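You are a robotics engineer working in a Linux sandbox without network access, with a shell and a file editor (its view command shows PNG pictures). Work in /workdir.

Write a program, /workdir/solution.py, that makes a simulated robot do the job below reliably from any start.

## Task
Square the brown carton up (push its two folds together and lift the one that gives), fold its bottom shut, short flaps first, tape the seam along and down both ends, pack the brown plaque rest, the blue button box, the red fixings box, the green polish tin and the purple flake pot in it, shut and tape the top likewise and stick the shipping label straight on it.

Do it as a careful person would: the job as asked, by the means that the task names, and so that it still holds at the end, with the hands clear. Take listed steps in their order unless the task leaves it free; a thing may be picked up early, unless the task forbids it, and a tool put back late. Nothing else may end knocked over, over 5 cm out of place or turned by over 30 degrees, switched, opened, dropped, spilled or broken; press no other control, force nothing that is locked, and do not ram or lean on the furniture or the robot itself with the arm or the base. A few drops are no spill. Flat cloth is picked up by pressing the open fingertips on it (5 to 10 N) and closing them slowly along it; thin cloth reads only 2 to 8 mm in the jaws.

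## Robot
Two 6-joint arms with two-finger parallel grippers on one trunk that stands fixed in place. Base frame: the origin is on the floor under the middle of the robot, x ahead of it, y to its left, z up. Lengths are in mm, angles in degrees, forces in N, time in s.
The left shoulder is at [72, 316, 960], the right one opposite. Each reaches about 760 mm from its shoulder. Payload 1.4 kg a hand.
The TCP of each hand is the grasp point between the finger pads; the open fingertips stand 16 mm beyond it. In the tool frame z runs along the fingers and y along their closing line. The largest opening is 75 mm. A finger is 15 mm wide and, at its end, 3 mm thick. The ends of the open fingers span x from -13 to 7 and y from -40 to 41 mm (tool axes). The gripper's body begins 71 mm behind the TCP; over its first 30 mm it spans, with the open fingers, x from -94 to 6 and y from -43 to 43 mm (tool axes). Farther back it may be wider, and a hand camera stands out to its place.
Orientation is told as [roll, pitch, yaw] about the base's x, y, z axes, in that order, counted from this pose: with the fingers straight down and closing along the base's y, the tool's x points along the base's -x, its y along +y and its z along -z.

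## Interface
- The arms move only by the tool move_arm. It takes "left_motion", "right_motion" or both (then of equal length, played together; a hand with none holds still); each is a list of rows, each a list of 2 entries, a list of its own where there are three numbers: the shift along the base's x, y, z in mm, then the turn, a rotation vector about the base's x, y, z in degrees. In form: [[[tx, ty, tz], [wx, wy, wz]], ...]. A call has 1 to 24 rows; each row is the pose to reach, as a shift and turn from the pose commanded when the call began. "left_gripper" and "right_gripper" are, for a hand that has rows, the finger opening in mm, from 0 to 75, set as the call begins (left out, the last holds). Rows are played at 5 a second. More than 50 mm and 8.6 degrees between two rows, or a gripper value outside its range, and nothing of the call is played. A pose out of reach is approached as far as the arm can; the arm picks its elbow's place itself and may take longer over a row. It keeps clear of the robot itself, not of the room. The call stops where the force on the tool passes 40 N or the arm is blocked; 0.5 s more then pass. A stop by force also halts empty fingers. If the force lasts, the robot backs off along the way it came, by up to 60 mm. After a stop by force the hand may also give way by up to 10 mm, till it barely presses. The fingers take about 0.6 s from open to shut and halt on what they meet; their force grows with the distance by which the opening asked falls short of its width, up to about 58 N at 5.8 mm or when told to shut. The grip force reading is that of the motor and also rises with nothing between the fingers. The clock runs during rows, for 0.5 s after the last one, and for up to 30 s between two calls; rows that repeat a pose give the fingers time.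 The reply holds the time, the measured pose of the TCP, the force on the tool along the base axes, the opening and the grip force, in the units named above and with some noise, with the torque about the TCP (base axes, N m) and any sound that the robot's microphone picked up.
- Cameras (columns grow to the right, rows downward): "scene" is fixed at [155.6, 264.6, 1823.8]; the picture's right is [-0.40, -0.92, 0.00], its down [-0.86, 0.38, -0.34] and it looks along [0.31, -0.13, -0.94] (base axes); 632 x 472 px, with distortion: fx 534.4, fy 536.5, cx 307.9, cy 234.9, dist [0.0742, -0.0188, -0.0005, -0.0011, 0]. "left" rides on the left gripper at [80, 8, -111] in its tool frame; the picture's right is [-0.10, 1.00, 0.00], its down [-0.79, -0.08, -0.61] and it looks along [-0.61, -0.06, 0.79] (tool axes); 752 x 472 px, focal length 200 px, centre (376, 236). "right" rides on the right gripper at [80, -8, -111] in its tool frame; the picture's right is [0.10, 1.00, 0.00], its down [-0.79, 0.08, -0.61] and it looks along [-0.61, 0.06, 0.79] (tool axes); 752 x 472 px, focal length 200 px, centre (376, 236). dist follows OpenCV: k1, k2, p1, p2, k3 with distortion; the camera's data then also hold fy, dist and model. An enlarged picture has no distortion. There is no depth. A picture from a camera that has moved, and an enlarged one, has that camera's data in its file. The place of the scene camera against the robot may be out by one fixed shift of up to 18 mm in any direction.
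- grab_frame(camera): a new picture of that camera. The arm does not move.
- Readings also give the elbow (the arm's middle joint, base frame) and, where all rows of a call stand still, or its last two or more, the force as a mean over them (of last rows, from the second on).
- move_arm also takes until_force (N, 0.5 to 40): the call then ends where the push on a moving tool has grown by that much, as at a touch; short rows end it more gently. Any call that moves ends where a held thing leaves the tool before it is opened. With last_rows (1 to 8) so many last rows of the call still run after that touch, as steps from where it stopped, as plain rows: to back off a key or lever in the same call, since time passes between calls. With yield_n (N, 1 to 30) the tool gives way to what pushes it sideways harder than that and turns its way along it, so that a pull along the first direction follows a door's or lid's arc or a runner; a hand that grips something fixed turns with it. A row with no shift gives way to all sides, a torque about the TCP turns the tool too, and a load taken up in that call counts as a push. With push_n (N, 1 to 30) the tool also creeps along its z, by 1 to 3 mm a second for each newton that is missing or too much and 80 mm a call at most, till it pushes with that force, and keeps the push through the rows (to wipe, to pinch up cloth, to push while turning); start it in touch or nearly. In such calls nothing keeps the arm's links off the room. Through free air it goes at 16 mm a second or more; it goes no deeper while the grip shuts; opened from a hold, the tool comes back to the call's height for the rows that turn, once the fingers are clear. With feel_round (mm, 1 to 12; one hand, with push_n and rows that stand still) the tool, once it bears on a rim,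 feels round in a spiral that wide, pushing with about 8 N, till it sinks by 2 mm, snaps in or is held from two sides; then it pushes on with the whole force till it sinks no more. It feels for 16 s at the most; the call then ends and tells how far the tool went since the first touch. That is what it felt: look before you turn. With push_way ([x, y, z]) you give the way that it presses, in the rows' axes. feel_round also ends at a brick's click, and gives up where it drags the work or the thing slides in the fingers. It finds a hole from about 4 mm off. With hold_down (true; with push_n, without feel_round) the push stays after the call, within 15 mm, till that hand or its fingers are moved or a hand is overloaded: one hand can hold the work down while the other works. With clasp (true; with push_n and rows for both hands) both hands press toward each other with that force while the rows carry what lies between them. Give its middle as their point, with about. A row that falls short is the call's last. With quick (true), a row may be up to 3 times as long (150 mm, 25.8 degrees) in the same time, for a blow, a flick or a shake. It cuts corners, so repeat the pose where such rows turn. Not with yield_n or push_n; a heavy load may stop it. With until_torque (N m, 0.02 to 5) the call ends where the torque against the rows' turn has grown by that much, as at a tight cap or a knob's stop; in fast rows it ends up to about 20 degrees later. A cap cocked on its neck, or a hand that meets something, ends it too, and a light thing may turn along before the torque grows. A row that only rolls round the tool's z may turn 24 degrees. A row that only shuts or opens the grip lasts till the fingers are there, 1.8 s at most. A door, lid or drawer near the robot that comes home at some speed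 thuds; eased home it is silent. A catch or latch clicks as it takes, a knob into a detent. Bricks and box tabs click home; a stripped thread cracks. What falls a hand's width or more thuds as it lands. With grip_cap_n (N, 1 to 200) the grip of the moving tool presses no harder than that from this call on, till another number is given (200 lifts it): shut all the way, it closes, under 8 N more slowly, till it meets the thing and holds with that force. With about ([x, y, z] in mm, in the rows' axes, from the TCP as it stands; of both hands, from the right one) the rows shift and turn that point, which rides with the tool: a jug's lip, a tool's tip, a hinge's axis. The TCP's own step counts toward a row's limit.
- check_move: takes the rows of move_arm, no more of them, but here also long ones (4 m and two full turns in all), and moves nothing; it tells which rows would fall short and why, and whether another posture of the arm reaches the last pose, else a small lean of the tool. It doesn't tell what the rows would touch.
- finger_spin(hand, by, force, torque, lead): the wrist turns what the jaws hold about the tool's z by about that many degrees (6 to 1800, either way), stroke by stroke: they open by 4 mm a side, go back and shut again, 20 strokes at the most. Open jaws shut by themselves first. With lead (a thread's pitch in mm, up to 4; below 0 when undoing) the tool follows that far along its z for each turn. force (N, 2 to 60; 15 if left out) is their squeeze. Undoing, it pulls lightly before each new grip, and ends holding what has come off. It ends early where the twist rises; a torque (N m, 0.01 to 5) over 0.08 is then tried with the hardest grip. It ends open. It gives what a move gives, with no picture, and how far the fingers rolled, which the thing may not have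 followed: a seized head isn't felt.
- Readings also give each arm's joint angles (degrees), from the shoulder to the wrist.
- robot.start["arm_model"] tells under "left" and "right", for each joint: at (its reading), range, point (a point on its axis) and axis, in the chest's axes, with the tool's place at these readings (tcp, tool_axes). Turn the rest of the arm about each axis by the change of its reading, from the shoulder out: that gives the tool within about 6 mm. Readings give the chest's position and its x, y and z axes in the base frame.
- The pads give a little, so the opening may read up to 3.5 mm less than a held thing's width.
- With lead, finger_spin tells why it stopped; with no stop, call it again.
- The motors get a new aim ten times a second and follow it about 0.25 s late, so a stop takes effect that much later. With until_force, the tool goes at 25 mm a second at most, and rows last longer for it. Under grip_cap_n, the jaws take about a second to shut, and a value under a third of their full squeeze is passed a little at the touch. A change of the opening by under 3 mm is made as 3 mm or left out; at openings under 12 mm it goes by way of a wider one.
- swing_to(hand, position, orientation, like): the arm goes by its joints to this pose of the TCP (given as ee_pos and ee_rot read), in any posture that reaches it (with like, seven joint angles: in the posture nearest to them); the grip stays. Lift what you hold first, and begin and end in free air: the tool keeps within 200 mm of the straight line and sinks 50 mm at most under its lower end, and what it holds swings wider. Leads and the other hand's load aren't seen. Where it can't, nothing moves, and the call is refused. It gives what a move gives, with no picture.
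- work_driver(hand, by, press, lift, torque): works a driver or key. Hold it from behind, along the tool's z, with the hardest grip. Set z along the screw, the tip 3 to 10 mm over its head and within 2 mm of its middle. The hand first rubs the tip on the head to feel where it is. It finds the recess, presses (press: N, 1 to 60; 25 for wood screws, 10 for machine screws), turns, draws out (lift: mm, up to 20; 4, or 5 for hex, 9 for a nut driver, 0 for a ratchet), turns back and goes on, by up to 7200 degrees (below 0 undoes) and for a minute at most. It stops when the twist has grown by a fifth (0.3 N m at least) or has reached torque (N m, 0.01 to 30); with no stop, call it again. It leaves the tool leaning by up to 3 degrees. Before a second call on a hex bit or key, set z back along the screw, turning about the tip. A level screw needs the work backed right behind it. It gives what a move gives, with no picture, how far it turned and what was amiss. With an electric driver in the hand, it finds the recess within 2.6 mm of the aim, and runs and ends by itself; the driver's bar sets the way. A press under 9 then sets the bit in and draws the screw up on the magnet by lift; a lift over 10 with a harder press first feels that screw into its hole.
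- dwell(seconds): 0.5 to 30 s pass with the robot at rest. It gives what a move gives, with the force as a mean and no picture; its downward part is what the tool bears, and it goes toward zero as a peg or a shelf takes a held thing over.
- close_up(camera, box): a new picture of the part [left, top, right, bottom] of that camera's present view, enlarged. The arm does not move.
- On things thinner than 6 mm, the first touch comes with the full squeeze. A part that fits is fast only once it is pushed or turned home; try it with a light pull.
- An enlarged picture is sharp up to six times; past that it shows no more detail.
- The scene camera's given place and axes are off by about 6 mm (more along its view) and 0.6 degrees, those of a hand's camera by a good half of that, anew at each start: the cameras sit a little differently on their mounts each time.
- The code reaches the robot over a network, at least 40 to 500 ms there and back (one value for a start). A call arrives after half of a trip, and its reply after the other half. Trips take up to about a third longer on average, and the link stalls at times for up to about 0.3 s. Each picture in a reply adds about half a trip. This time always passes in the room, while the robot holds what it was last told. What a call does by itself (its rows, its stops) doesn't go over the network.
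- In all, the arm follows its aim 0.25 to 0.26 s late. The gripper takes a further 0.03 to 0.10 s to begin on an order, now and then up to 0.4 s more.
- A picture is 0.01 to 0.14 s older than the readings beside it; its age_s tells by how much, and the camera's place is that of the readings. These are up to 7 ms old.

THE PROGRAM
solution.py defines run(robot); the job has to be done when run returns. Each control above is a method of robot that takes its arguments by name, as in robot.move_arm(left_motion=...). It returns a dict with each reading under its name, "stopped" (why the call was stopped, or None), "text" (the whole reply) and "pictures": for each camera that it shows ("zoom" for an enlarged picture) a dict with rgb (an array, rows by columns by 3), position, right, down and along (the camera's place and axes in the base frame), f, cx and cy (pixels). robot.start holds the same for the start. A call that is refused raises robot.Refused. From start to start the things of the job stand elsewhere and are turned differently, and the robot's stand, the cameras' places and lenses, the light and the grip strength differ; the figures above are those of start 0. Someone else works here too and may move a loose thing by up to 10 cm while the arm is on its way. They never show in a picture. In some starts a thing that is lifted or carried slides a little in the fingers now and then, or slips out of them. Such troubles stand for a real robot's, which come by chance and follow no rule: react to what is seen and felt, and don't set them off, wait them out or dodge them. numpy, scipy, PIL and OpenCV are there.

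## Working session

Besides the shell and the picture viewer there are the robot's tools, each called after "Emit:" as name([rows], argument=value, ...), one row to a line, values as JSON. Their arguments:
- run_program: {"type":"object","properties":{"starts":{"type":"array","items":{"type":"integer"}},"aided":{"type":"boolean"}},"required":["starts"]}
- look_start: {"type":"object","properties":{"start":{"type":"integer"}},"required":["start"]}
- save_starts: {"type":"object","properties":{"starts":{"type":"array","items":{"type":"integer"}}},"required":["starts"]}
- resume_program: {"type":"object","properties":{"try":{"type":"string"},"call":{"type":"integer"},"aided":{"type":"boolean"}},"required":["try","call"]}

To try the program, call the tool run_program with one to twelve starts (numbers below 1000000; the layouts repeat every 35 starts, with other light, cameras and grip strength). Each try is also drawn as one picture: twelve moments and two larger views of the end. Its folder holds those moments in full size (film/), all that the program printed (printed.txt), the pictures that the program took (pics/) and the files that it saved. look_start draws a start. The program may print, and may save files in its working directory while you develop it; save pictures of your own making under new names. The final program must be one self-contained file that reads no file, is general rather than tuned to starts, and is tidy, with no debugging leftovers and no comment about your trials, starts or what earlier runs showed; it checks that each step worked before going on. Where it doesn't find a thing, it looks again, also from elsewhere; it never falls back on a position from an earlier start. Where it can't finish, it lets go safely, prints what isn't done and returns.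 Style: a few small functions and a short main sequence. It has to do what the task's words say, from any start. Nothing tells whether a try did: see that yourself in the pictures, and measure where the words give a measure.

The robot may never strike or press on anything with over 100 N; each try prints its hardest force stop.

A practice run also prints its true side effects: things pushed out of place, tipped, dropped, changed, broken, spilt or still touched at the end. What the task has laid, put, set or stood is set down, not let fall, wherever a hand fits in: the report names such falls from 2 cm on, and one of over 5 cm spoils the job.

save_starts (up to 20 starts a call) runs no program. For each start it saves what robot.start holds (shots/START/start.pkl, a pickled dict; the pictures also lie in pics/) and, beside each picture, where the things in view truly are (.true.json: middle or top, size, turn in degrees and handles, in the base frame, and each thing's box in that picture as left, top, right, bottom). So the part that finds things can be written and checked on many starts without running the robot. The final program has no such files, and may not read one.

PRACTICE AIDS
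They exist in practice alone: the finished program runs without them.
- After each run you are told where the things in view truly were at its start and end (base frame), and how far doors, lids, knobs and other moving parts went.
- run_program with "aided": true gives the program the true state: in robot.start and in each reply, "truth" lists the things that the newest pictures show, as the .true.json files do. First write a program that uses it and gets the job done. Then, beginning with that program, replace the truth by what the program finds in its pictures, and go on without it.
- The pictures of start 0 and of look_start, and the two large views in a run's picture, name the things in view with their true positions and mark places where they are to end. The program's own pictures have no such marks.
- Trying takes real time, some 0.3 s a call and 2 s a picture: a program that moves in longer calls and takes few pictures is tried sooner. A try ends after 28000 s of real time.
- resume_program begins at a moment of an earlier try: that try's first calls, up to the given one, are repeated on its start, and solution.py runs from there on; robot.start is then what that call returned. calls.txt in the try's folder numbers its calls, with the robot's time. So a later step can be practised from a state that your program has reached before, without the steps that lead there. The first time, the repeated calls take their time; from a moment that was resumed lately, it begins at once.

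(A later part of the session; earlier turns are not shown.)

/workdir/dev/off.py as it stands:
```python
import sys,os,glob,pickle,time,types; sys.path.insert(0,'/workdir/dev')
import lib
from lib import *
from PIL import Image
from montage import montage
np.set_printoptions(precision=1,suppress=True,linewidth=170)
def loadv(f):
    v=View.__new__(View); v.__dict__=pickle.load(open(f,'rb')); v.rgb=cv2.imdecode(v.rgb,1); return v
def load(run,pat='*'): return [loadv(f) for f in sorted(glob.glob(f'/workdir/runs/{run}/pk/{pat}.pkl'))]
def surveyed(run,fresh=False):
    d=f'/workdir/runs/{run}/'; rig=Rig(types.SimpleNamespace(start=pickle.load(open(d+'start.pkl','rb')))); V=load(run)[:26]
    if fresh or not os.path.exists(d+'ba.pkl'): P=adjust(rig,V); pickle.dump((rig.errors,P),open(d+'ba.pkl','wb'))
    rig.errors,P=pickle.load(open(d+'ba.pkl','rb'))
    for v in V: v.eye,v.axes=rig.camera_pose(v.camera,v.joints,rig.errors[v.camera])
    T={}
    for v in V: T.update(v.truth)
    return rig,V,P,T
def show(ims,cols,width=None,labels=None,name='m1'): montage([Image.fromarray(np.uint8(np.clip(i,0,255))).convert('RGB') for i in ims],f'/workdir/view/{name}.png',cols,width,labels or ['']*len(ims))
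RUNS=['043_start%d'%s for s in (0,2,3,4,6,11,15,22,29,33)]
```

```bash
cd /workdir/dev; cat src/4_steps.py
```

```text
# ---------------------------------------------------------------- the bench

class Bench:
    """Where the things of the job were last seen, and where the carton is worked on."""

    def __init__(self, rig):
        views = survey(rig)
        points = adjust(rig, views)

        def find(faces, guess, reach, twist):
            for view in views:
                view.eye, view.axes = rig.camera_pose(view.camera, view.joints, rig.errors[view.camera])
            return fit([overhead(views, faces[0][0][0, 2])], faces, guess, reach, twist)[0]

        self.carton = find(FLAT_CARTON, Place(450, 0, 0), 200, 40)
        x, y, z = ((points - self.carton.at()) @ self.carton.axes).T
        rig.table = rig.table + (np.median(z[(abs(x) < 130) & (abs(y) < 200)]) - 13.5) * Z
        self.board = find(PACKING_BOARD, Place(470, -380, 0), 200, 20)
        self.gun = find(GUN, self.board, 200, 40)
        self.label = find(label_shape(LABEL_HEIGHT), self.board, 150, 15)
        self.items = {item: find(item_shape(item), Place(480, 400, 0), 320, 90 * (item.outline is rectangle)) for item in ITEMS}
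        self.order = find(ORDER_BOARD, Place(*np.mean(list(self.items.values()), 0)[:2], self.items[ITEMS[0]].yaw), 40, 5)
        x, y, z = points.T
        self.plan(find(TABLE_EDGE, Place(300, 0, 0), 140, 6).x, np.percentile(np.r_[x[(x > 540) & (abs(y + 30) < 110) & (z > 40)], 900], 5))

    def plan(self, table_edge, free_to):
        edge = max(self.board.at(-170, 140)[1], self.board.at(170, 140)[1], self.gun.at(39, 10)[1] + 52)
        nearest = min(place.at(*corner)[1] for item, place in self.items.items() for corner in item_shape(item)[0][0])
        self.spot = Place(max(table_edge + 100, 415), max(edge + 220, min(nearest - 240, 0)), 0)
        self.taping = Place(max(np.clip(free_to - 190, 425, 445), table_edge + 70), max(edge + 120, -45), -81)
        self.flat = Place(self.spot.x, edge + 245, 0)
        self.turning = Place(self.spot.x, max(self.spot.y, edge + 258), 0)


def see_carton(rig, bench, shapes, guess=None):
    guess = guess or bench.carton
    stand_back(rig, bench.spot.y)
    state, bench.carton = locate(rig, "carton", shapes, guess)
    return state


# ---------------------------------------------------------------- squaring up

def finger(hand, lean, yaw=0):
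    """Fingers that lean in from the hand's own side."""
    return pointing(yaw, 0, -SIDE[hand] * lean)


def drag_flat(rig, start, goal):
    def press(hand, place, height, force=0):
        return place.aim((0, 130 * SIDE[hand], height), place.axes.T @ DOWN, -force * Z)

    rig.both(press, [(start, 130), (start, 25)], grip=0)
    beyond = Place(*(goal.at() + 8 * unit(goal.at() - start.at()))[:2], goal.yaw)
    rig.both(press, [(start, 10, 4), (beyond, 10, 4), (goal, 16)], step=10)
    rig.both(press, [(goal, 130)])


def left_fold(base, shear, force=0):
    y, z = np.interp(shear, (45, 75, 110), (122, 117, 135)), np.interp(shear, (45, 75), (1, 30))
    return base.aim((0, y, z), finger("left", np.interp(shear, (70, 110), (28, 50))), -force * Y)


def prise(rig, base):
    """Pushes the two folds together and lifts the right one as it gives. `base` is the wall on the table."""
    def at_fold(hand, shear, force=0, away=0, up=0):
        along, out = vec(0, -cos(shear), sin(shear)), vec(0, -sin(shear), -cos(shear))
        fold, share = WIDTH * along - LENGTH / 2 * Y, np.interp(shear, (30, 90), (0, 1))
        point = fold + (1 - share) * vec(0, -5, -6) + share * (6 * out - 16 * along + 3 * Z)
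        aim = base.aim(point, finger("right", np.interp(shear, (20, 90), (0, 15))), force * unit(122 * Y - fold))
        aim = aim if hand == "right" else left_fold(base, min(shear, 52), force)
        return aim._replace(point=aim.point + vec(0, SIDE[hand] * away, up))

    rig.both(at_fold, [(2, 0, 11, 120), (2, 0, 11, 40)], grip=0)
    rig.both(at_fold, [(2, 0, 11, 4), *np.linspace((2, 0), (6, 24), 10), (8, 25)], step=12)
    rig.both(at_fold, [(12, 22), (20, 14), (30, 9), (45, 6), (60, 5), (75, 4)], step=20)
    rig.both(at_fold, [(60,), (45,), (30,), (20,), (15, 0, 15, 10), (15, 0, 15, 110)])


def overbend(rig, base, shear, goal, seconds):
    """Takes the raised fold between two fingers and bends the walls well past square, so that they spring back to it."""
    def top_fold(place, angle, push=0, press=0, away=0):
        y = np.interp(angle, (60, 90, 110), (42, 31, 24)) - LENGTH / 2 - WIDTH * cos(angle)
        return place.aim((0, y - away, WIDTH * sin(angle) + 7 + away), finger("right", np.interp(angle, (110, 150), (30, 0))),
                         push * Y - press * Z, TIP + 20 * Y)

    stop = left_fold(base, shear)
    rig.grip("right", 40)
    rig.move([stop._replace(point=stop.point + vec(0, y, z)) for y, z in ((40, 150), (12, 10), (0, 0))],
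             [top_fold(base, shear, away=away) for away in (70, 25, 0)])
    stages = [(base, angle) for angle in (45, 60, 75) if angle > shear] + [(goal, angle) for angle in (90, 100, 110)]
    rig.move([left_fold(place, angle, 3) for place, angle in stages],
             [top_fold(place, angle, 3, np.interp(angle, (90, 110), (3, 10))) for place, angle in stages], step=25)
    rig.move(rig.shifted("left", vec(0, 40, 20), vec(0, 90, 60), vec(0, 170, 130)), [top_fold(goal, 115, 0, 8)])
    rig.move(right=[top_fold(goal, 125, 0, 4), top_fold(goal, 135, 0, 4)], step=8)
    rig.wait(seconds)
    rig.move(right=[top_fold(goal, angle, away=away) for angle, away in ((120, 0), (110, 0), (100, 0), (90, 8), (80, 15), (75, 50))],
             step=20)


SHEARS = {shear: lying(standing(FLAP, shear=shear), FLAP + DEPTH / 2, shear) for shear in range(10, 110, 8)}
SHEARS[2] = [(corners - WIDTH / 2 * Y, None) for corners, _ in FLAT_CARTON]


def square_up(rig, bench):
    guess, most = bench.carton.moved(y=WIDTH / 2), 2
    for _ in range(10):
        shear = see_carton(rig, bench, {shear: faces for shear, faces in SHEARS.items() if shear <= most}, guess)
        guess, flat = bench.carton, bench.carton.moved(y=-WIDTH / 2)
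        if shear > 80:
            return
        with rig.backing_off():
            if shear > 10:
                guess, most = bench.spot, 110
                overbend(rig, bench.carton, shear, guess, 5 if shear < 50 else 12)
            elif flat.near(bench.flat, 28, 5) and abs(flat.y - bench.flat.y) < 12:
                most = 42
                prise(rig, bench.carton)
            else:
                guess = bench.flat.moved(y=WIDTH / 2)
                drag_flat(rig, flat, bench.flat)
    raise Failed("the carton does not stay square")


# ---------------------------------------------------------------- moving the carton

BOTTOM_UP, UPRIGHT = FLAP, 2


def tip_forward(rig, start, hold, goal, set_down):
    """Clasps the short walls at `hold` (x, z), gives the carton a quarter turn and stands it on the goal."""
    def clasp(hand, place, point, pitch, force=7, away=0, spread=60):
        s = SIDE[hand]
        return place.aim((point[0], s * (LENGTH / 2 + CARD + away), point[1]), pointing(90 * s, -spread, s * pitch),
                         -s * force * Y, TIP_EDGE)

    # A low hold leaves the last degrees to the table, so that the hands stay above what lies beside the carton.
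    short = np.interp(set_down[1], (100, 130), (18, 0))
    touch = set_down + (hold[1] * (cos(short) - 1) - set_down[1] * sin(short), hold[1] * sin(short))
    last = 22 - short
    rig.both(clasp, [(start, hold + (0, 60), -50, 0, 60, 40), (start, hold + (0, 8), -68, 0, 20, 40)], grip=44)
    rig.both(clasp, [(start, hold, -68, 0), (start, hold, -68)], step=15, rest=2)
    rig.both(clasp, [(start, hold + (0, 40), -68), (goal, (0, 205), -53), (goal, (touch[0], 205), -23),
                     (goal, touch + (0, 30), last)], step=25)
    rig.both(clasp, [(goal, touch, last), (goal, set_down, last, 5, 0, 60 - short / 2)], step=10, rest=2)
    rig.both(clasp, [(goal, set_down, last, 0, 0, 60 - short / 2), (goal, set_down + (0, 10), last, 0, 10, 35)], step=15)
    rig.both(clasp, [(goal, set_down + (0, 80), 10, 0, 55, 45)])


def slide(rig, floor, half, way):
    """Pinches two opposite walls, `half` from the middle, and leads the carton along the way."""
    def pinch(hand, place, force=0, away=0, up=0):
        s = SIDE[hand]
        aim = place.aim((0, s * (half + CARD + away), max(92, floor + 35) + up), DOWN, -s * force * Y)
        return aim._replace(axes=finger(hand, 55 - up / 4, .8 * place.yaw + 10 * s))

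    rig.both(pinch, [(way[0], 0, 50, 60), (way[0], 0, 20)], grip=0)
    rig.both(pinch, [(way[0],)] + [(place, 5) for place in way] + [(way[-1],)], step=18)
    rig.both(pinch, [(way[-1], 0, 20), (way[-1], 0, 50, 60)])


def bring(rig, bench, floor, faces, goal):
    """Slides and turns the standing carton to the goal, an eighth of a turn at a time."""
    for _ in range(7):
        start = bench.carton
        if start.near(goal, 12, 3.5):
            return
        error = goal.yaw - start.yaw
        first = wrap(start.yaw + 8 * np.sign(error), 90) - 8 * np.sign(error)
        last = np.clip(first + error, -45, 45)
        pivot = bench.spot._replace(x=min(bench.spot.x, bench.taping.x - 15)) if abs(error) > 10 else start
        end = goal if last == first + error else pivot
        way = [start._replace(yaw=first)] + [Place(*p) for p in np.linspace((start.x, pivot.y, first), (*pivot[:2], last), 5)]
        with rig.backing_off():
            slide(rig, floor, (LENGTH if abs(wrap(start.yaw - first, 180)) < 45 else WIDTH) / 2, way + [end._replace(yaw=last)])
        see_carton(rig, bench, {0: faces}, end._replace(yaw=start.yaw + last - first))
    raise Failed("the carton cannot be slid into place")


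def turn_over(rig, bench, before, after, hold, set_down):
    for _ in range(3):
        with rig.backing_off():
            tip_forward(rig, bench.carton, vec(*hold), bench.turning, vec(*set_down))
        if see_carton(rig, bench, {False: before, True: after}, bench.turning):
            return
    raise Failed("the carton cannot be turned over")


def stand_bottom_up(rig, bench):
    turn_over(rig, bench, SHEARS[90], standing(BOTTOM_UP), (0, 143), (55, 136))


def stand_upright(rig, bench):
    on_its_side = lying(standing(UPRIGHT), UPRIGHT + DEPTH / 2)
    bring(rig, bench, BOTTOM_UP, taped(BOTTOM_UP), bench.turning)
    turn_over(rig, bench, taped(BOTTOM_UP), on_its_side, (-15, 145), (10, 103))
    turn_over(rig, bench, on_its_side, standing(UPRIGHT), (-41, 143), (55, 96))


# ---------------------------------------------------------------- flaps and tape

def at_flap(hand, place, hinge, axes, angle, force, away, radius):
    inward = -SIDE[hand] * Y
    along, out = inward * sin(angle) + Z * cos(angle), Z * sin(angle) - inward * cos(angle)
    point = hinge[1] * Z - hinge[0] * inward + radius * along + (CARD + away) * out
    return place._replace(yaw=wrap(place.yaw, 90)).aim(point, axes, -force * out, TIP_EDGE)


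def fold_short_flaps(rig, bench, floor):
    """Bends both short flaps far in, so that they spring back to about level."""
    def flap(hand, angle, force=0, away=0):
        axes = pointing(-90 * SIDE[hand], np.interp(angle, (0, 90, 135, 160), (60, 45, 30, 10)))
        return at_flap(hand, bench.carton, (LENGTH / 2, floor + DEPTH), axes, angle, force, away, 57)

    for _ in range(3):
        rig.both(flap, [(-20, 0, 50), (-20, 0, 10)], grip=0)
        rig.both(flap, [(0,), (22, 2), (45, 3), (68, 3), (90, 3), (110, 3), (130, 3), (150, 3)], step=20)
        rig.wait(22)
        rig.both(flap, [(110,), (85,), (70, 0, 30), (30, 0, 70)])
        if see_carton(rig, bench, {angle: standing(floor, (angle, 0)) for angle in (0, 50, 86)}) == 86:
            return
    raise Failed("the short flaps do not stay folded")


def holding(seam, top, y=-8, up=0, force=11, against=0):
    return seam.aim((-10, y, top + 2 + up), finger("left", 58, 5), vec(against, 0, -force))


def fold_long_flaps(rig, bench, floor):
    """Shuts both long flaps and leaves the left finger on the seam."""
    def flap(hand, angle, force=0, away=0):
        return at_flap(hand, bench.carton, (WIDTH / 2, floor + DEPTH + 2), finger(hand, 58, 12 * SIDE[hand]), angle, force, away, 57)

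    seam, top = bench.carton.moved(yaw=90), floor + DEPTH + 4
    rig.both(flap, [(0, 0, 60), (0, 0, 15)], grip=0)
    rig.both(flap, [(0,), (22, 3)], step=20)
    for force in range(9, 26, 4):
        rig.both(flap, [(28, force)], rest=6)
        if np.linalg.norm(rig.where("left") - rig.where("right")) < 113:
            break
    else:
        raise Stopped("the long flaps jam on the short ones")
    rig.both(flap, [(50, 4), (68, 3), (90, 6)], step=20)
    rig.wait(8)
    rig.move([holding(seam, top, 25, 8, 0), holding(seam, top, -8, 8, 0), holding(seam, top)], step=12)
    rig.move(right=rig.shifted("right", vec(0, -15, 30), vec(0, -80, 70)) + [watching("right", seam.y)], rest=1)


GUN_GRIP, GUN_HAND = vec(-55, -18, 0), pointing(0, 14)
GUN_WEIGHT, ROLLER = (3.2, (vec(35, -5, 0) - GUN_GRIP) @ GUN_HAND), (vec(142, -47, 0) - GUN_GRIP) @ GUN_HAND


def at_gun(place, up=0):
    return place.aim(GUN_GRIP + (GUN_HEIGHT + up) * Z, GUN_HAND, at=ZERO)


def take_gun(rig, bench):
    place = bench.gun
    for _ in range(5):
        rig.move(right=[at_gun(place, 170)], grip=55, rest=1)
        guess, place = place, locate(rig, "tape gun", {"lying": GUN}, place, ["right"], twist=30)[1]
        if place.near(guess, 20, 10):
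            rig.move(right=[at_gun(place, 50), at_gun(place)], step=25, rest=1)
            if 15 < rig.grip("right", 0) < 28:
                rig.load["right"] = GUN_WEIGHT
                return rig.move(right=[at_gun(place, 10), at_gun(place, 200)], step=30)
            rig.grip("right", 55)
    raise Failed("the tape gun cannot be gripped")


def return_gun(rig, bench):
    rig.swing(right=at_gun(bench.gun, 200))
    rig.move(right=[at_gun(bench.gun, 25)])
    rig.move(right=[at_gun(bench.gun, 2)], step=8)
    rig.load["right"] = 0, ZERO
    rig.move(right=[at_gun(bench.gun)], rest=1)
    rig.grip("right", 55)
    rig.move(right=[at_gun(bench.gun, 170)])


def run_tape(rig, seam, top):
    """Rolls one strip up the far wall, along the seam and down the near wall, and cuts it."""
    def roller(x, z, slope, force=ZERO, place=seam):
        return place.aim((x, 0, top + z), turn(90 * X) @ turn(-slope * Z) @ GUN_HAND, force, ROLLER)

    def roll(held_at, stages, step):
        rig.move([holding(seam, top, held_at, against=-stage[3][0] if stage[3:] else 0) for stage in stages],
                 [roller(*stage) for stage in stages], step=step)

    wall, edge = LENGTH / 2 + 15, LENGTH / 2 - 8
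    beside = roller(110, 45, 48, place=seam.moved(0, -170, -20))
    rig.swing(right=beside)
    rig.move(right=[roller(wall + 20, 40, 60)])
    roll(-8, [(wall + 17, -50, 73)], 15)
    roll(-8, [(wall, -50, 73, -7 * X), (wall, -10, 68, -7 * X)], 5)
    roll(-8, [(wall + 3, -10, 68), (wall + 3, 18, 60), (edge, 20, 55), (edge, 12, 55, -6 * Z), (50, 12, 52, -6 * Z)], 9)
    rig.move([holding(seam, top, y, 25, 0) for y in (-3, 50)] + [holding(seam, top, 50)], step=15)
    roll(50, [(-edge, 12, 45, -6 * Z), (-edge, 18, 45), (-wall - 5, 18, 40), (-wall - 5, -14, 40)], 10)
    rig.heard = ""
    roll(50, [(-wall, -14, 40, 8 * X), (-wall, -60, 40, 8 * X), (-wall, -60, 49, 8 * X), (-wall, -60, 60, 8 * X)], 5)
    roll(50, [(-wall - 22, -60, 60), (-wall - 22, 30, 55)], 15)
    rig.move(rig.shifted("left", vec(0, 10, 40), vec(0, 100, 80)), [roller(-80, 45, 50), beside])


def shut_and_tape(rig, bench, floor):
    bring(rig, bench, floor, standing(floor), bench.spot)
    fold_short_flaps(rig, bench, floor)
    bring(rig, bench, floor, standing(floor, (86, 0)), bench.taping)
    shapes = {angle: standing(floor, (90, angle)) for angle in (0, 50, 90)}
    for _ in range(3):
        fold_long_flaps(rig, bench, floor)
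        angle, bench.carton = locate(rig, "carton", shapes, bench.carton, ["right"])
        if angle == 90:
            take_gun(rig, bench)
            run_tape(rig, bench.carton.moved(yaw=90), floor + DEPTH + 4)
            return_gun(rig, bench)
        else:
            rig.move(rig.shifted("left", 30 * Z, vec(0, 100, 100)))
        if see_carton(rig, bench, {**shapes, "taped": taped(floor)}) == "taped":
            return
    raise Failed("the tape does not hold the flaps")


def shut_bottom(rig, bench):
    shut_and_tape(rig, bench, BOTTOM_UP)


def shut_top(rig, bench):
    shut_and_tape(rig, bench, UPRIGHT)
```

```bash
cd /workdir/dev; cat src/5_pack.py src/9_main.py; cat mk.py; ls
```

```text
# ---------------------------------------------------------------- packing

PAD, GRIP_HEIGHT = 8 * Z, 15
SPREAD = standing(UPRIGHT, (-35, 0))
# Each thing's place in the carton, with the tilt and lean at which the hand fits in there.
BERTHS = dict(zip(ITEMS, [(40, 30, 0, 12), (-24, 55, -7, 0), (38, -76, 38, 8), (-24, -80, 40, 0), (-24, -24, 12, 0)]))


def spread_flaps(rig, carton):
    """Bends the short flaps outward to let a hand in."""
    def flap(hand, angle, up=0):
        point = (0, SIDE[hand] * (LENGTH / 2 - 4 + 55 * sin(angle)), UPRIGHT + DEPTH + 55 * cos(angle) + up)
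        return carton.aim(point, finger(hand, 10))

    rig.both(flap, [(-45, 80), (-45,)], grip=0)
    rig.both(flap, [(0,), (30,), (60,), (90,)], step=20, rest=10)
    rig.both(flap, [(30, 10), (30, 90)])


def from_shoulder(place):
    """The place's distance and direction from the left arm's foot."""
    return np.hypot(place.x - 60, place.y - 300), np.degrees(np.arctan2(place.y - 300, place.x - 60))


def lies_in(place, area, length, width):
    x, y, _ = (place.at() - area.at()) @ area.axes
    return abs(x) < length / 2 and abs(y) < width / 2


def grasp_for(rig, bench, item, place):
    """A grasp within reach and clear of the carton, tilted as nearly as may be as for packing: tilt and aim."""
    yaws = place.yaw + vec(0, 180) if item.outline is rectangle else from_shoulder(place)[1] + vec(0, -30, 30, -60, -90)
    bulges = vec((-95, 45, -60), (-95, -45, -60), (100, 20, -130), (100, -10, -130)) - PAD
    height = BOARD * lies_in(place, bench.order, 200 + item.width, 320 + item.width) + GRIP_HEIGHT
    for tilt in sorted(range(-6, 46, 3), key=lambda tilt: abs(tilt - BERTHS[item][2])):
        for lean in (0, 7, -7):
            for yaw in yaws:
                aim = Aim(place.at(z=height + abs(lean) / 3), pointing(yaw, tilt, lean), at=PAD)
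                if rig.room("left", aim) > 1 and (aim.point + bulges @ aim.axes.T)[:, 1].min() > bench.carton.y + 185:
                    return tilt, aim


def draw_nearer(rig, item, place):
    """Presses a fingertip on one end of the thing and tows it toward the arm."""
    def press(back, up, force=ZERO):
        return hitch.aim((-back, 0, BOARD + item.height + up), pointing(90, 0, -57), force)

    hitch = min((place.moved(end * .3 * item.length) for end in (1, -1)), key=from_shoulder)
    distance, direction = from_shoulder(hitch)
    hitch, way = hitch._replace(yaw=direction), np.interp(distance, (520, 700), (55, 130))
    rig.move([press(20, 120), press(0, 15)], grip=0)
    rig.move([press(0, 0, -8 * Z), press(8, 0, vec(-5, 0, -8)), press(way, 0, vec(-5, 0, -8)), press(way, 0)], step=8)
    rig.move([press(way, 100)])


def take_item(rig, bench, item):
    """Grips the thing and gives the hand's tilt."""
    place = bench.items[item]
    for _ in range(7):
        distance, direction = from_shoulder(place)
        rig.move([place._replace(yaw=direction).aim((-60, 0, 230), pointing(0, np.interp(distance, (450, 720), (0, 45))))],
                 grip=min(item.width + 24, 75), rest=1)
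        twist = 90 * (item.outline is rectangle)
        place = bench.items[item] = locate(rig, item.name, {0: item_shape(item)}, place, ["left"], twist=twist)[1]
        grasp = grasp_for(rig, bench, item, place)
        if not grasp:
            draw_nearer(rig, item, place)
            continue
        tilt, aim = grasp
        rig.move([aim._replace(point=aim.point + up * Z) for up in (190, 60)])
        rig.move([aim], step=9, rest=1)
        if abs(rig.grip("left", 0, 15) - item.width) < 7:
            return tilt
        rig.grip("left", 75)
        rig.move(rig.shifted("left", 190 * Z))
    raise Failed(f"the {item.name} cannot be gripped")


def put_item(rig, carton, item, taken_at):
    """Lowers the thing to its berth. Taken at another tilt, it lands on one end and swivels flat in the fingers."""
    def inside(up, slant=0, share=1):
        shift = item.length / 2 * vec(0, np.sign(slant) * (cos(slant) - 1), sin(abs(slant)))
        return carton.aim(vec(share * x, y, 2 * CARD + GRIP_HEIGHT + up) + shift, pointing(-90, tilt, lean), at=PAD)

    x, y, tilt, lean = BERTHS[item]
    rig.move(rig.shifted("left", 30 * Z, 210 * Z))
    rig.swing(left=inside(215, taken_at - tilt, .5))
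    rig.move([inside(110, 0, .5), inside(25, taken_at - tilt)], step=30)
    rig.move([inside(0, share * (taken_at - tilt)) for share in (1, .5, 0)], step=8, rest=1)
    rig.grip("left", item.width + 9)
    rig.move([inside(45), inside(110, 0, .5), inside(225, 0, .5)], step=30)


def pack_item(rig, bench, item):
    tilt = None
    for _ in range(5):
        see_carton(rig, bench, {0: SPREAD})
        with rig.backing_off():
            if tilt is None or abs(rig.width("left") - item.width) > 7:
                tilt = take_item(rig, bench, item)
            return put_item(rig, bench.carton, item, tilt)
    raise Failed(f"the {item.name} cannot be packed")


def pack(rig, bench):
    bring(rig, bench, UPRIGHT, standing(UPRIGHT), bench.spot)
    spread_flaps(rig, bench.carton)
    for item in sorted(ITEMS, key=lambda item: from_shoulder(bench.items[item])):
        pack_item(rig, bench, item)
    see_carton(rig, bench, {0: SPREAD})


# ---------------------------------------------------------------- the label

def take_label(rig, bench):
    def at_end(x, z):
        return bench.label.aim((x, 0, LABEL_HEIGHT + z), pointing(-90, 0, 57))

    rig.swing(right=at_end(-70, 110), grip=24, rest=1)
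    bench.label = locate(rig, "label", {0: label_shape(LABEL_HEIGHT)}, bench.label, ["right"])[1]
    rig.move(right=[at_end(-90, 50), at_end(-78, 6)], rest=1)
    rig.move(right=[at_end(-41, 6)], step=10, rest=1)
    rig.grip("right", 0)
    rig.move(right=[at_end(x, z) for x, z in ((-41, 15), (-38, 35), (-30, 60), (-40, 100), (-60, 140))], step=6)


def stick_label(rig, bench):
    def hang(x, z):
        return goal.aim((x, 0, top + z), pointing(-90, 0, 65))

    def dab(x, z=2, force=6, y=0):
        return goal.aim((x, y, top + z), finger("left", 50), -force * Z)

    goal, top = bench.carton.moved(yaw=90).moved(y=-40), UPRIGHT + DEPTH + 4
    take_label(rig, bench)
    rig.move([dab(40, 60, 0, 110)], rig.shifted("right", 30 * Z) + [hang(-35, 150), hang(-35, 90)], rest=1)
    rig.move(right=[hang(-33, 65), hang(-33, 45), hang(-37, 25), hang(-41, 10)], step=6)
    rig.move([dab(20, 30, 0), dab(20)], step=15, rest=2)
    rig.move(right=[hang(-41, 14)], grip=12, rest=3)
    rig.move(right=[hang(-75, 20)], step=6)
    rig.move(right=[hang(-120, 60)])
    for last, x in ((20, -5), (-5, -28), (-28, -48), (-48, 45)):
        rig.move([dab(last, 22, 0), dab(x, 22, 0), dab(x)], step=15, rest=1)
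    rig.move([dab(45, 25, 0), dab(40, 60, 0, 110)])
    stand_back(rig, bench.spot.y)


STEPS = [("square the carton up", square_up), ("stand it bottom up", stand_bottom_up), ("shut and tape its bottom", shut_bottom),
         ("stand it upright", stand_upright), ("pack it", pack), ("shut and tape its top", shut_top), ("label it", stick_label)]


def run(robot):
    rig = Rig(robot)
    bench = Bench(rig)
    for _, step in STEPS:
        step(rig, bench)
"""mk.py [harness file]: build solution.py (plus dev/lib.py for offline use)"""
import glob,sys
src=''.join(open(f).read() for f in sorted(glob.glob('/workdir/dev/src/*.py'))).rstrip()+'\n'
open('/workdir/dev/lib.py','w').write(src)
if len(sys.argv)>1: src+='\n\n'+open('/workdir/dev/harness.py').read()+'\n'+(sys.stdin.read() if sys.argv[1]=='-' else '')
open('/workdir/solution.py','w').write(src)
__pycache__
ba.py
c1.py
c2.py
c3.py
c4.py
c5.py
c6.py
cal_0.pkl
cal_29.pkl
cal_7.pkl
design.py
dry.py
ed.py
g1.py
g2.py
g3.py
g4.py
g5.py
g6.py
g7.py
harness.py
k0.py
kin.py
lay.py
lib.py
mk.py
montage.py
off.py
p1.py
p2.py
sh.py
src
t1.py
t10.py
t2.py
t3.py
t4.py
t5.py
t6.py
t7.py
t8.py
t9.py
v1.py
v2.py
v3.py
v4.py
vis.py
xlib.py
```

```bash
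cd /workdir; cat dev/harness.py; cat S L; ls; ls tries 2>/dev/null | tail -12; cat dev/sh.py; cat dev/ed.py
```

```text
import sys,os,pickle,time,traceback,copy
np.set_printoptions(precision=1,suppress=True,linewidth=170)
sys.stdout=open('log.txt','w',buffering=1)
H=dict(n=0,truth={},fresh={},t0=time.time(),seen={})
_call=Rig.call; _look=Rig.look; _best=best_fit; _locate=locate
def call(s,c,**k):
    H['n']+=1; r=_call(s,c,**k); H['t']=s.reply.get('time',0)
    notes=[l[:170] for l in r.get('text','').split('\n') if not l.startswith(('left_','right_','time','chest')) and 'joints allow' not in l and 'stops so far' not in l] if c not in('grab_frame','close_up') else []
    if notes: print('  NOTE',H['n'],notes)
    if c in('move_arm','dwell'): print('    .',H['n'],'t%.0f'%H['t'],[f.name+':%d'%f.lineno for f in traceback.extract_stack() if f.name not in('call','play','move','both','swing','grip','wait','roll')][-1],*['%s %s e%s F%s w%.0f'%(h[0],s.where(h,s.aim[h].at).round().astype(int),(s.where(h,s.aim[h].at)-s.aim[h].point).round().astype(int),np.round(s.reply[h+'_wrist_force']).astype(int),s.width(h)) for h in SIDE if h+'_motion' in k])
    if r.get('truth') and c in('grab_frame','close_up'): H['fresh']={x['name'].replace('brown carton ','').replace('brown carton','carton'):x for x in r['truth']}; H['truth'].update(H['fresh']); H['seen'].update(H['fresh'])
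    if c=='move_arm' and H.get('film'): snap(s)
    return r
def cart(T):
    out=''
    for a,b in (('left wall','right wall'),('carton','back wall')):
        if a in T and b in T: out=' true %s'%((vec(*T[a]['centre'])+T[b]['centre'])/2).astype(int)
    if 'carton' in T: out+=' yaw %d tilt %d'%(T['carton']['yaw'],T['carton']['tilt'])
    return out+' '+' '.join('%s%d'%(''.join(w[0] for w in n.split()[:2]),x['now']) for n,x in sorted(T.items()) if 'now' in x and n not in('left wall','back wall') and (abs(x['now'])>=1 or 'wall' in n))
def snap(rig,cam=None,at=None,r=None):
    f=H.get('film') or (0,(430,0,80),260,'scene',()); c=vec(*(at if at is not None else f[1])); r=r or f[2]
    v=rig.look(cam or f[3],c+r*vec(X,-X,Y,-Y)*(.75,1,0)); T=v.truth
    print('   snap',v.n,cart(T),*['| %s %s y%d t%d'%(n[:10],vec(*x['centre']).astype(int),x.get('yaw',0),x.get('tilt',0)) for n,x in T.items() if any(w in n for w in f[4]) and 'centre' in x]); return v
def film(n,at=(430,0,80),r=260,cam='scene',names=()):
    global MOST_ROWS
    MOST_ROWS=n or 24; H['film']=n and (n,at,r,cam,names)
def look(s,cam,points=None):
    v=_look(s,cam,points); v.n=H['n']; v.truth=H['fresh']; os.makedirs('pk',exist_ok=True)
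    d=dict(v.__dict__); d['rgb']=cv2.imencode('.png',d['rgb'])[1]; pickle.dump(d,open('pk/%03d_%s.pkl'%(H['n'],cam),'wb')); return v
def locate(rig,name,*a,**k): H['name']=name; H['seen']={}; return _locate(rig,name,*a,**k)
def best_fit(views,shapes,guess,reach,twist):
    t=time.process_time(); r=_best(views,shapes,guess,reach,twist); T=H['seen']; out=''
    pickle.dump(([v.n for v in views],shapes,tuple(guess),reach,twist,r[0],tuple(r[1]),r[2],H['name']),open('pk/%03d.fit'%H['n'],'wb'))
    if H['name']=='carton' and T: out=cart(T)
    else: out=''.join(' true %s yaw %s tilt %s'%(x.get('centre'),x.get('yaw'),x.get('tilt')) for n,x in T.items() if H['name'] in n and 'feeder' not in n)
    print('SEE',H['n'],'t%.0f'%H['t'],H['name'],r[0],vec(*r[1]),'off',vec(*r[1])-guess,'s%.2f cpu%.0f'%(r[2],time.process_time()-t)+out); return r
Rig.call=call; Rig.look=look
def keep(rig,bench,label):
    H['rb']=rig,bench
    d={k:v for k,v in rig.__dict__.items() if k not in('robot','reply','wide')}; d['aim']={h:tuple(a) for h,a in rig.aim.items()}; d['wide']={c:v.__dict__ for c,v in rig.wide.items()}
    b={k:tuple(v) for k,v in bench.__dict__.items() if isinstance(v,Place)}
    pickle.dump((d,b,[tuple(p) for p in bench.items.values()],{k:v for k,v in rig.reply.items() if k!='pictures'}),open('state_%d.pkl'%H['n'],'wb')); print('==',H['n'],'t%.0f'%H['t'],'real %.0f'%(time.time()-H['t0']),label)
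def resumed(robot,run,n):
    d,b,items,reply=pickle.load(open(f'/workdir/runs/{run}/state_{n}.pkl','rb')); rig=Rig.__new__(Rig); rig.__dict__=d; rig.robot=robot; rig.reply=reply; H['n']=n; H['t']=reply['time']
    rig.aim={h:Aim(*a) for h,a in d['aim'].items()}
    for c,x in list(d['wide'].items()): rig.wide[c]=View.__new__(View); rig.wide[c].__dict__=x
    bench=Bench.__new__(Bench); bench.__dict__={k:Place(*v) for k,v in b.items()}; bench.items={i:Place(*p) for i,p in zip(ITEMS,items)}; H['rb']=rig,bench; return rig,bench
def kept(f):
    def g(rig,bench,*a,**k): keep(rig,bench,f.__name__); return f(rig,bench,*a,**k)
    return g
for _n in 'turn_over bring fold_short_flaps fold_long_flaps take_gun return_gun take_item'.split(): globals()[_n]=kept(globals()[_n])
STEPS=[(a,kept(f)) for a,f in STEPS]
def rest_of(rig,bench,first,last=99):
    for _,f in STEPS[first:last]: f(rig,bench)
main=run
def run(robot):
    try: main(robot)
    except BaseException as e: print('EXC',repr(e)[:300],['%s:%d'%(f.name,f.lineno) for f in traceback.extract_tb(e.__traceback__)][-7:])
    if 'rb' in H: keep(*H['rb'],'end')

def inspect(rig,bench,floor):
    seam=bench.carton.moved(yaw=90); top=floor+105
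    def box(x): return vec(*[seam.at(x,y,z) for y in(-95,95) for z in(top-110,top+10)])
    print('  TABS near',rig.look('left',box(-123)).n,end=' ')
    rig.swing(left=Aim(seam.at(150,110,top+60),pointing(-110,10,20)),rest=2); print('far',rig.look('left',box(123)).n)
    rig.swing(left=Aim(seam.at(-130,90,top+60),pointing(-40,20)),rest=2); print('  TABS near',rig.look('left',box(-123)).n); stand_back(rig,bench.spot.y)
_sat=shut_and_tape
def shut_and_tape(rig,bench,floor): _sat(rig,bench,floor); inspect(rig,bench,floor)
#!/bin/bash
# summary of last batch
cd /workdir; ./L 'EXC|stopped in|reach|thud|== .*end' | grep -v '^Backing' | sed 's/ (the readings are from after the stop)//; s/; the commanded pose is now the measured one//g; s/the force on the tool passed its limit at//g; s/'"'"'g:[0-9]*'"'"', //g' | cut -c1-230
#!/bin/bash
# ./L [grep pattern]: logs of the last run
n=$(ls /workdir/runs | tail -1 | cut -c1-3)
for d in $(ls -dv /workdir/runs/${n}_*); do echo "## $(basename $d)"; grep -E "${1:-.}" $d/log.txt; done; date +%T
L
S
dev
pics
runs
shots
solution.py
start0
view
from off import *
# usage: sh.py [run|-] cols width [first last | pattern]
run=sys.argv[1]
if run=='-': run=os.path.basename(sorted(glob.glob('/workdir/runs/*'))[-1])
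a=sys.argv[4:]
if a and a[0].isdigit(): V=[v for v in load(run,'*'+(a[2] if a[2:] else '')) if int(a[0])<=v.n<=int(a[1])]
else: V=[v for p in a or ['*'] for v in load(run,p)]
show([v.rgb for v in V],int(sys.argv[2]),int(sys.argv[3]) or None,['%d'%v.n for v in V])
import glob,sys
def ed(*pairs):
    for a,b in zip(pairs[::2],pairs[1::2]):
        fs=[f for f in glob.glob('/workdir/dev/src/*.py') if a in open(f).read()]
        if len(fs)!=1 or open(fs[0]).read().count(a)!=1: print('NO UNIQUE MATCH',len(fs),a[:70]); continue
        s=open(fs[0]).read(); open(fs[0],'w').write(s.replace(a,b))
```

```bash
cd /workdir; cat dev/dry.py; cat dev/g6.py; cat dev/lay.py; ./S 2>&1 | head -80
```

```text
"""kinematic dry run over the layouts: worst IK miss and clearance per primitive"""
from off import *
import lay,inspect,collections
def tp(T,n):
    x=T[n]; p=Place(*x['centre'][:2],x['yaw'])
    if n=='brown carton': p=p.moved(85,0,90)
    if n in('packing board','shipping label','label feeder'): p=p.moved(0,0,90)
    return p
def hand_pts(h,q,w):
    p,R,O,A=chain(h,q); s=SIDE[h]
    P=[(x,y*k,z) for k in (1,-1) for x,y,z in ((7,w/2+23,-53),(-50,w/2+16,-35),(-95,w/2+23,-55),(-94,43,-73),(-94,43,-88),(6,43,-73),(6,43,-88))]+[(87+a,8*s+b,-124+c) for a in(-14,14) for b in(-14,14) for c in(-14,14)]
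    P=np.array(P)@R.T+p; n=s*A[4]
    return np.r_[np.c_[P,np.zeros(len(P))],[[*(O[5]+n*k),29] for k in (0,65)],[[*(p+R@vec(-44,0,-115)),28]],[[*O[3],30]]]
def boxd(P,pl,sx,sy,z0,z1):
    d=(P[:,:3]-pl.at(z=(z0+z1)/2))@pl.axes; e=abs(d)-vec(sx,sy,z1-z0)/2
    return (np.linalg.norm(np.maximum(e,0),axis=1)+np.minimum(e.max(1),0)-P[:,3]).min()
def cyld(P,c,r,z1):
    e=np.c_[np.hypot(*(P[:,:2]-c[:2]).T)-r,P[:,2]-z1]; return (np.linalg.norm(np.maximum(e,0),axis=1)+np.minimum(e.max(1),0)-P[:,3]).min()
class Dry(Rig):
    fake=0
    def call(s,c,**k): return dict(text='',stopped=None)
    def width(s,h): return s.fake
    def where(s,h,at=None): return ZERO
    def solve(s,h,aim):
        q=Rig.solve(s,h,aim); L=s.load[h]; s.load[h]=(0,ZERO); q0=Rig.solve(s,h,aim._replace(force=ZERO)) if aim.force.any() or L[0] else q; s.load[h]=L
        p,R=s.true_pose(h,q0); s.note('lean',-np.linalg.norm(turn_of(R@aim.axes.T))*(aim.force.any() or aim.point[2]<150),h[0]); s.note('miss',-np.linalg.norm(p+R@aim.at-aim.point),h[0]); return q0
    def note(s,k,v,what):
        o=s.res[s.stage].get(k)
        if o is None or v<o[0]: s.res[s.stage][k]=(v,what)
    def play(s,paths,grip=None,rest=0,**k):
        for h,path in paths.items():
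            if grip is not None: s.w[h]=grip
            for g in path:
                for q in np.linspace(s.joints[h],g,2+int(abs(g-s.joints[h]).max()/8))[1:]:
                    P=hand_pts(h,q,s.w[h]); P[:,2]-=740
                    for n,f in s.obs.items():
                        if n not in s.skip: s.note('gap',f(P),h[0]+':'+n[:9])
                s.joints[h]=g
def dry(n,only=None):
    T=lay.truth(n); rig=Dry(types.SimpleNamespace(start=lay.start(n))); rig.res=collections.defaultdict(dict); rig.w={'left':0,'right':0}; rig.skip=set()
    b=Bench.__new__(Bench); b.carton=tp(T,'brown carton') if 'brown carton' in T else Place(450,20,0); b.label=tp(T,'shipping label'); b.board=b.label.moved(45,72); b.gun=b.label.moved(43,157); b.items={i:tp(T,i.name) for i in ITEMS}; b.plan({11:395,6:359,27:355,8:345}.get(n,300),700)
    ob=tp(T,'order board') if 'order board' in T else Place(*np.mean([p[:2] for p in b.items.values()],0),b.items[ITEMS[0]].yaw)
    b.order=ob; rig.obs={'table':lambda P:(P[:,2]-P[:,3]).min(),'oboard':lambda P:boxd(P,ob,200,320,0,15),'roll':lambda P:cyld(P,b.gun.at(39,10),55,73),'roller':lambda P:cyld(P,b.gun.at(135,-35),25,73),'handle':lambda P:boxd(P,b.gun.moved(-92,-18),121,21,0,58),
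      'feeder':lambda P:boxd(P,b.label.moved(14),142,120,0,91),'plate':lambda P:boxd(P,Place(0,0,0),280,800,100,160)}
    for i,p in b.items.items(): rig.obs[i.name]=lambda P,i=i,p=p:boxd(P,p,i.length,i.width,0,15+i.height)
    def st(name,f,*a,skip=(),back=True):
        if only and not any(o in name for o in only): return
        rig.stage=name; rig.skip=set(skip); f(rig,*a)
        if back: stand_back(rig,b.spot.y)
    rig.stage='_'; stand_back(rig,b.spot.y)
    def fake(rig,name,shapes,guess,*a,**k): return list(shapes)[-1],guess
    lib.locate=fake
    def dn(rig,item,place,_f=draw_nearer):
        _f(rig,item,place); a=.3*item.length; h=min((place.moved(e*a) for e in(1,-1)),key=from_shoulder); d,di=from_shoulder(h); way=np.interp(d,(520,700),(55,130))-10
        th=wrap(np.degrees(np.arctan2(place.y-h.y,place.x-h.x))-di); th=2*np.degrees(np.arctan(np.tan(np.radians(th/2))*np.exp(-way*a/(a*a+(.33*item.length)**2))))
        new=h._replace(yaw=di).moved(-way,0,th).moved(a); rig.nd=getattr(rig,'nd',{}); rig.nd[item]=rig.nd.get(item,0)+1; rig.note('drag',-rig.nd[item],''); lib.locate=lambda *a,**k:(0,new)
    lib.draw_nearer=dn
    st('drag',drag_flat,b.carton,b.flat); base=b.flat.moved(0,85); st('prise',prise,base); st('overbend',overbend,base,18,b.spot,5); b.carton=b.spot
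    st('turn1',stand_bottom_up,b)
    for fl,k in ((BOTTOM_UP,'B'),(UPRIGHT,'U')):
        lib.locate=fake; b.carton=b.spot
        st('short'+k,fold_short_flaps,b,fl); st('bring'+k,bring,b,fl,OPEN,b.taping); b.carton=b.taping; st('long'+k,fold_long_flaps,b,fl,back=False); rig.fake=21
        st('gun'+k,take_gun,b,back=False); st('tape'+k,run_tape,b.carton.moved(yaw=90),fl+105,skip=('roll','roller','handle'),back=False); st('ret'+k,return_gun,b)
        if k=='B':
            st('upright',stand_upright,b); b.carton=b.spot; st('spread',spread_flaps,b.spot)
            for i in sorted(ITEMS,key=lambda i:np.hypot(b.items[i].x-60,b.items[i].y-300)):
                rig.fake=i.width; del rig.obs[i.name]; rig.obs['carton']=lambda P:min(boxd(P,b.spot,177,247,0,191),boxd(P,b.spot,170,320,150,185)); lib.locate=fake
                st('take '+i.name[:4],take_item,b,i,back=False)
                for j,(x,y,sx,sy,z) in enumerate(((85,0,4,240,191),(-85,0,4,240,191),(0,120,170,4,108),(0,-120,170,4,108))): rig.obs['wall%d'%j]=lambda P,a=(b.spot.moved(x,y),sx,sy,0,z):boxd(P,*a)
                def flapd(P):
                    d=P[:,:3]-b.spot.at(); u=np.c_[abs(d[:,1])-120,d[:,2]-106]; t=np.clip(u@vec(sin(35),cos(35)),0,85); sg=np.where((u@vec(-cos(35),sin(35))<0)&(t>0)&(t<85),-1,1)
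                    return (sg*np.linalg.norm(u-t[:,None]*vec(sin(35),cos(35)),axis=1)-P[:,3]+1e3*((abs(d[:,0])>90)|(u[:,0]>60))).min()
                rig.obs['flap']=flapd
                st('put '+i.name[:4],put_item,b.spot,i,30,skip=['carton'])
                for j in ['carton','flap']+['wall%d'%j for j in range(4)]: del rig.obs[j]
    st('label',stick_label,b); del rig.res['_']
    return dict(rig.res)
def verbose(n,only):
    mv=Rig.move; sw=Rig.swing
    def rep(s,f):
        s.res[s.stage]={}; f(); r=s.res[s.stage]
        if r['lean'][0]<-4 or r['gap'][0]<10:
            h={'l':'left','r':'right'}[r['lean' if r['lean'][0]<-4 else 'gap'][1][0]]; P=hand_pts(h,s.joints[h],s.w[h]); P[:,2]-=740; o=[f for k,f in s.obs.items() if k[:9]==r['gap'][1][2:]][0]
            print(n,s.stage,h[0],s.aim[h].point.round(),'q',s.joints[h].round(),'lean %d gap %d %s pt%d'%(r['lean'][0],*r['gap'],np.argmin([o(P[i:i+1]) for i in range(len(P))])))
    def move(s,left=(),right=(),**k):
        for i in range(max(len(left),len(right))): rep(s,lambda:mv(s,left[i:i+1],right[i:i+1],**k))
    Dry.move=move; Dry.swing=lambda s,**k:rep(s,lambda:sw(s,**k)); dry(n,only)
if sys.argv[1:] and sys.argv[1].isdigit(): verbose(int(sys.argv[1]),sys.argv[2:])
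elif __name__=='__main__':
    from multiprocessing import Pool
    R=Pool(2).starmap(dry,[(n,sys.argv[1:]) for n in range(35)])
    for st in R[0]:
        out='%-10s'%st
        for k,lim in (('gap',12),('lean',-3),('miss',-2),('drag',0)):
            L=sorted((r[st][k][0],n,r[st][k][1]) for n,r in enumerate(R) if k in r[st] and r[st][k][0]<lim)
            if L: out+=' | %s(%d): '%(k,len(L))+' '.join('%d#%d%s'%x for x in L[:4])
        print(out)
from off import *
from multiprocessing import Pool
def one(f):
    ns,shapes,guess,reach,twist,st,pl,sc,name=pickle.load(open(f,'rb'))
    if name!='carton' or not 1<len(shapes)<8: return
    d=os.path.dirname(f); V=[loadv(glob.glob(f'{d}/{n:03d}_*.pkl')[0]) for n in ns]; T={}
    for v in V: T.update(v.truth)
    return '%s %d was %s | '%(d.split('/')[-2],ns[-1],st)+' '.join('%s:%.2f'%(k,fit(V,s,Place(*pl),12,4)[1]) for k,s in shapes.items())+' | '+' '.join('%s%d'%(''.join(w[0] for w in n.split()[:2]),x['now']) for n,x in sorted(T.items()) if 'now' in x and abs(x['now'])>3 and 'flap' in n)
if __name__=='__main__':
    for r in Pool(2).map(one,sorted(glob.glob('/workdir/runs/%s/pk/*.fit'%sys.argv[1]))):
        if r: print(r)
import json,pickle,numpy as np
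def truth(s):
    T={}
    for c in ('scene','left','right'):
        for x in json.load(open(f'/workdir/shots/{s}/pics/000_{c}.true.json'))['things']: T.setdefault(x['name'],x)
    return T
def start(s): return pickle.load(open(f'/workdir/shots/{s}/start.pkl','rb'))
if __name__=='__main__':
  names=set()
  for s in range(35):
    T=truth(s); d=start(s); names|=set(T)
    def f(n):
        x=T.get(n)
        if not x: return '      -        '
        c=x.get('centre',x.get('top')); return '%4d %4d %3d %4d'%(c[0],c[1],c[2],x['yaw'])
    p=d['pictures']['scene']
    print('%2d'%s,'C',f('brown carton inside'),'|G',f('red tape gun'),'|L',f('shipping label'),'|tin',f('green polish tin'),'|cam',p['position'].round().astype(int),int(p['f']))
  print(names)
## 059_start4
== 377 t948 real 1366 end
## 059_start9
EXC Failed('the short flaps do not stay folded') ['run:1191', 'shut_top:1033', 'shut_and_tape:1261', 'shut_and_tape:1011', 'fold_short_flaps:926']
== 343 t853 real 1343 end
## 059_start11
  NOTE 82 ['heard: thud, thud, thud']
EXC Failed('the carton is not to be seen') ['stand_bottom_up:894', 'turn_over:888', 'see_carton:742', 'locate:1223', 'locate:702']
== 95 t186 real 310 end
## 059_start14
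EXC Failed('the carton does not stay square') ['run:1250', 'run:1191', 'square_up:826']
== 110 t193 real 324 end
## 059_start15
== 364 t860 real 1395 end
## 059_start33
  NOTE 239 ['stopped in row 5 (left hand): the held thing left the tool']
  NOTE 321 ['stopped in row 6 (left hand): the held thing left the tool']
== 430 t1007 real 1621 end
12:46:38
```

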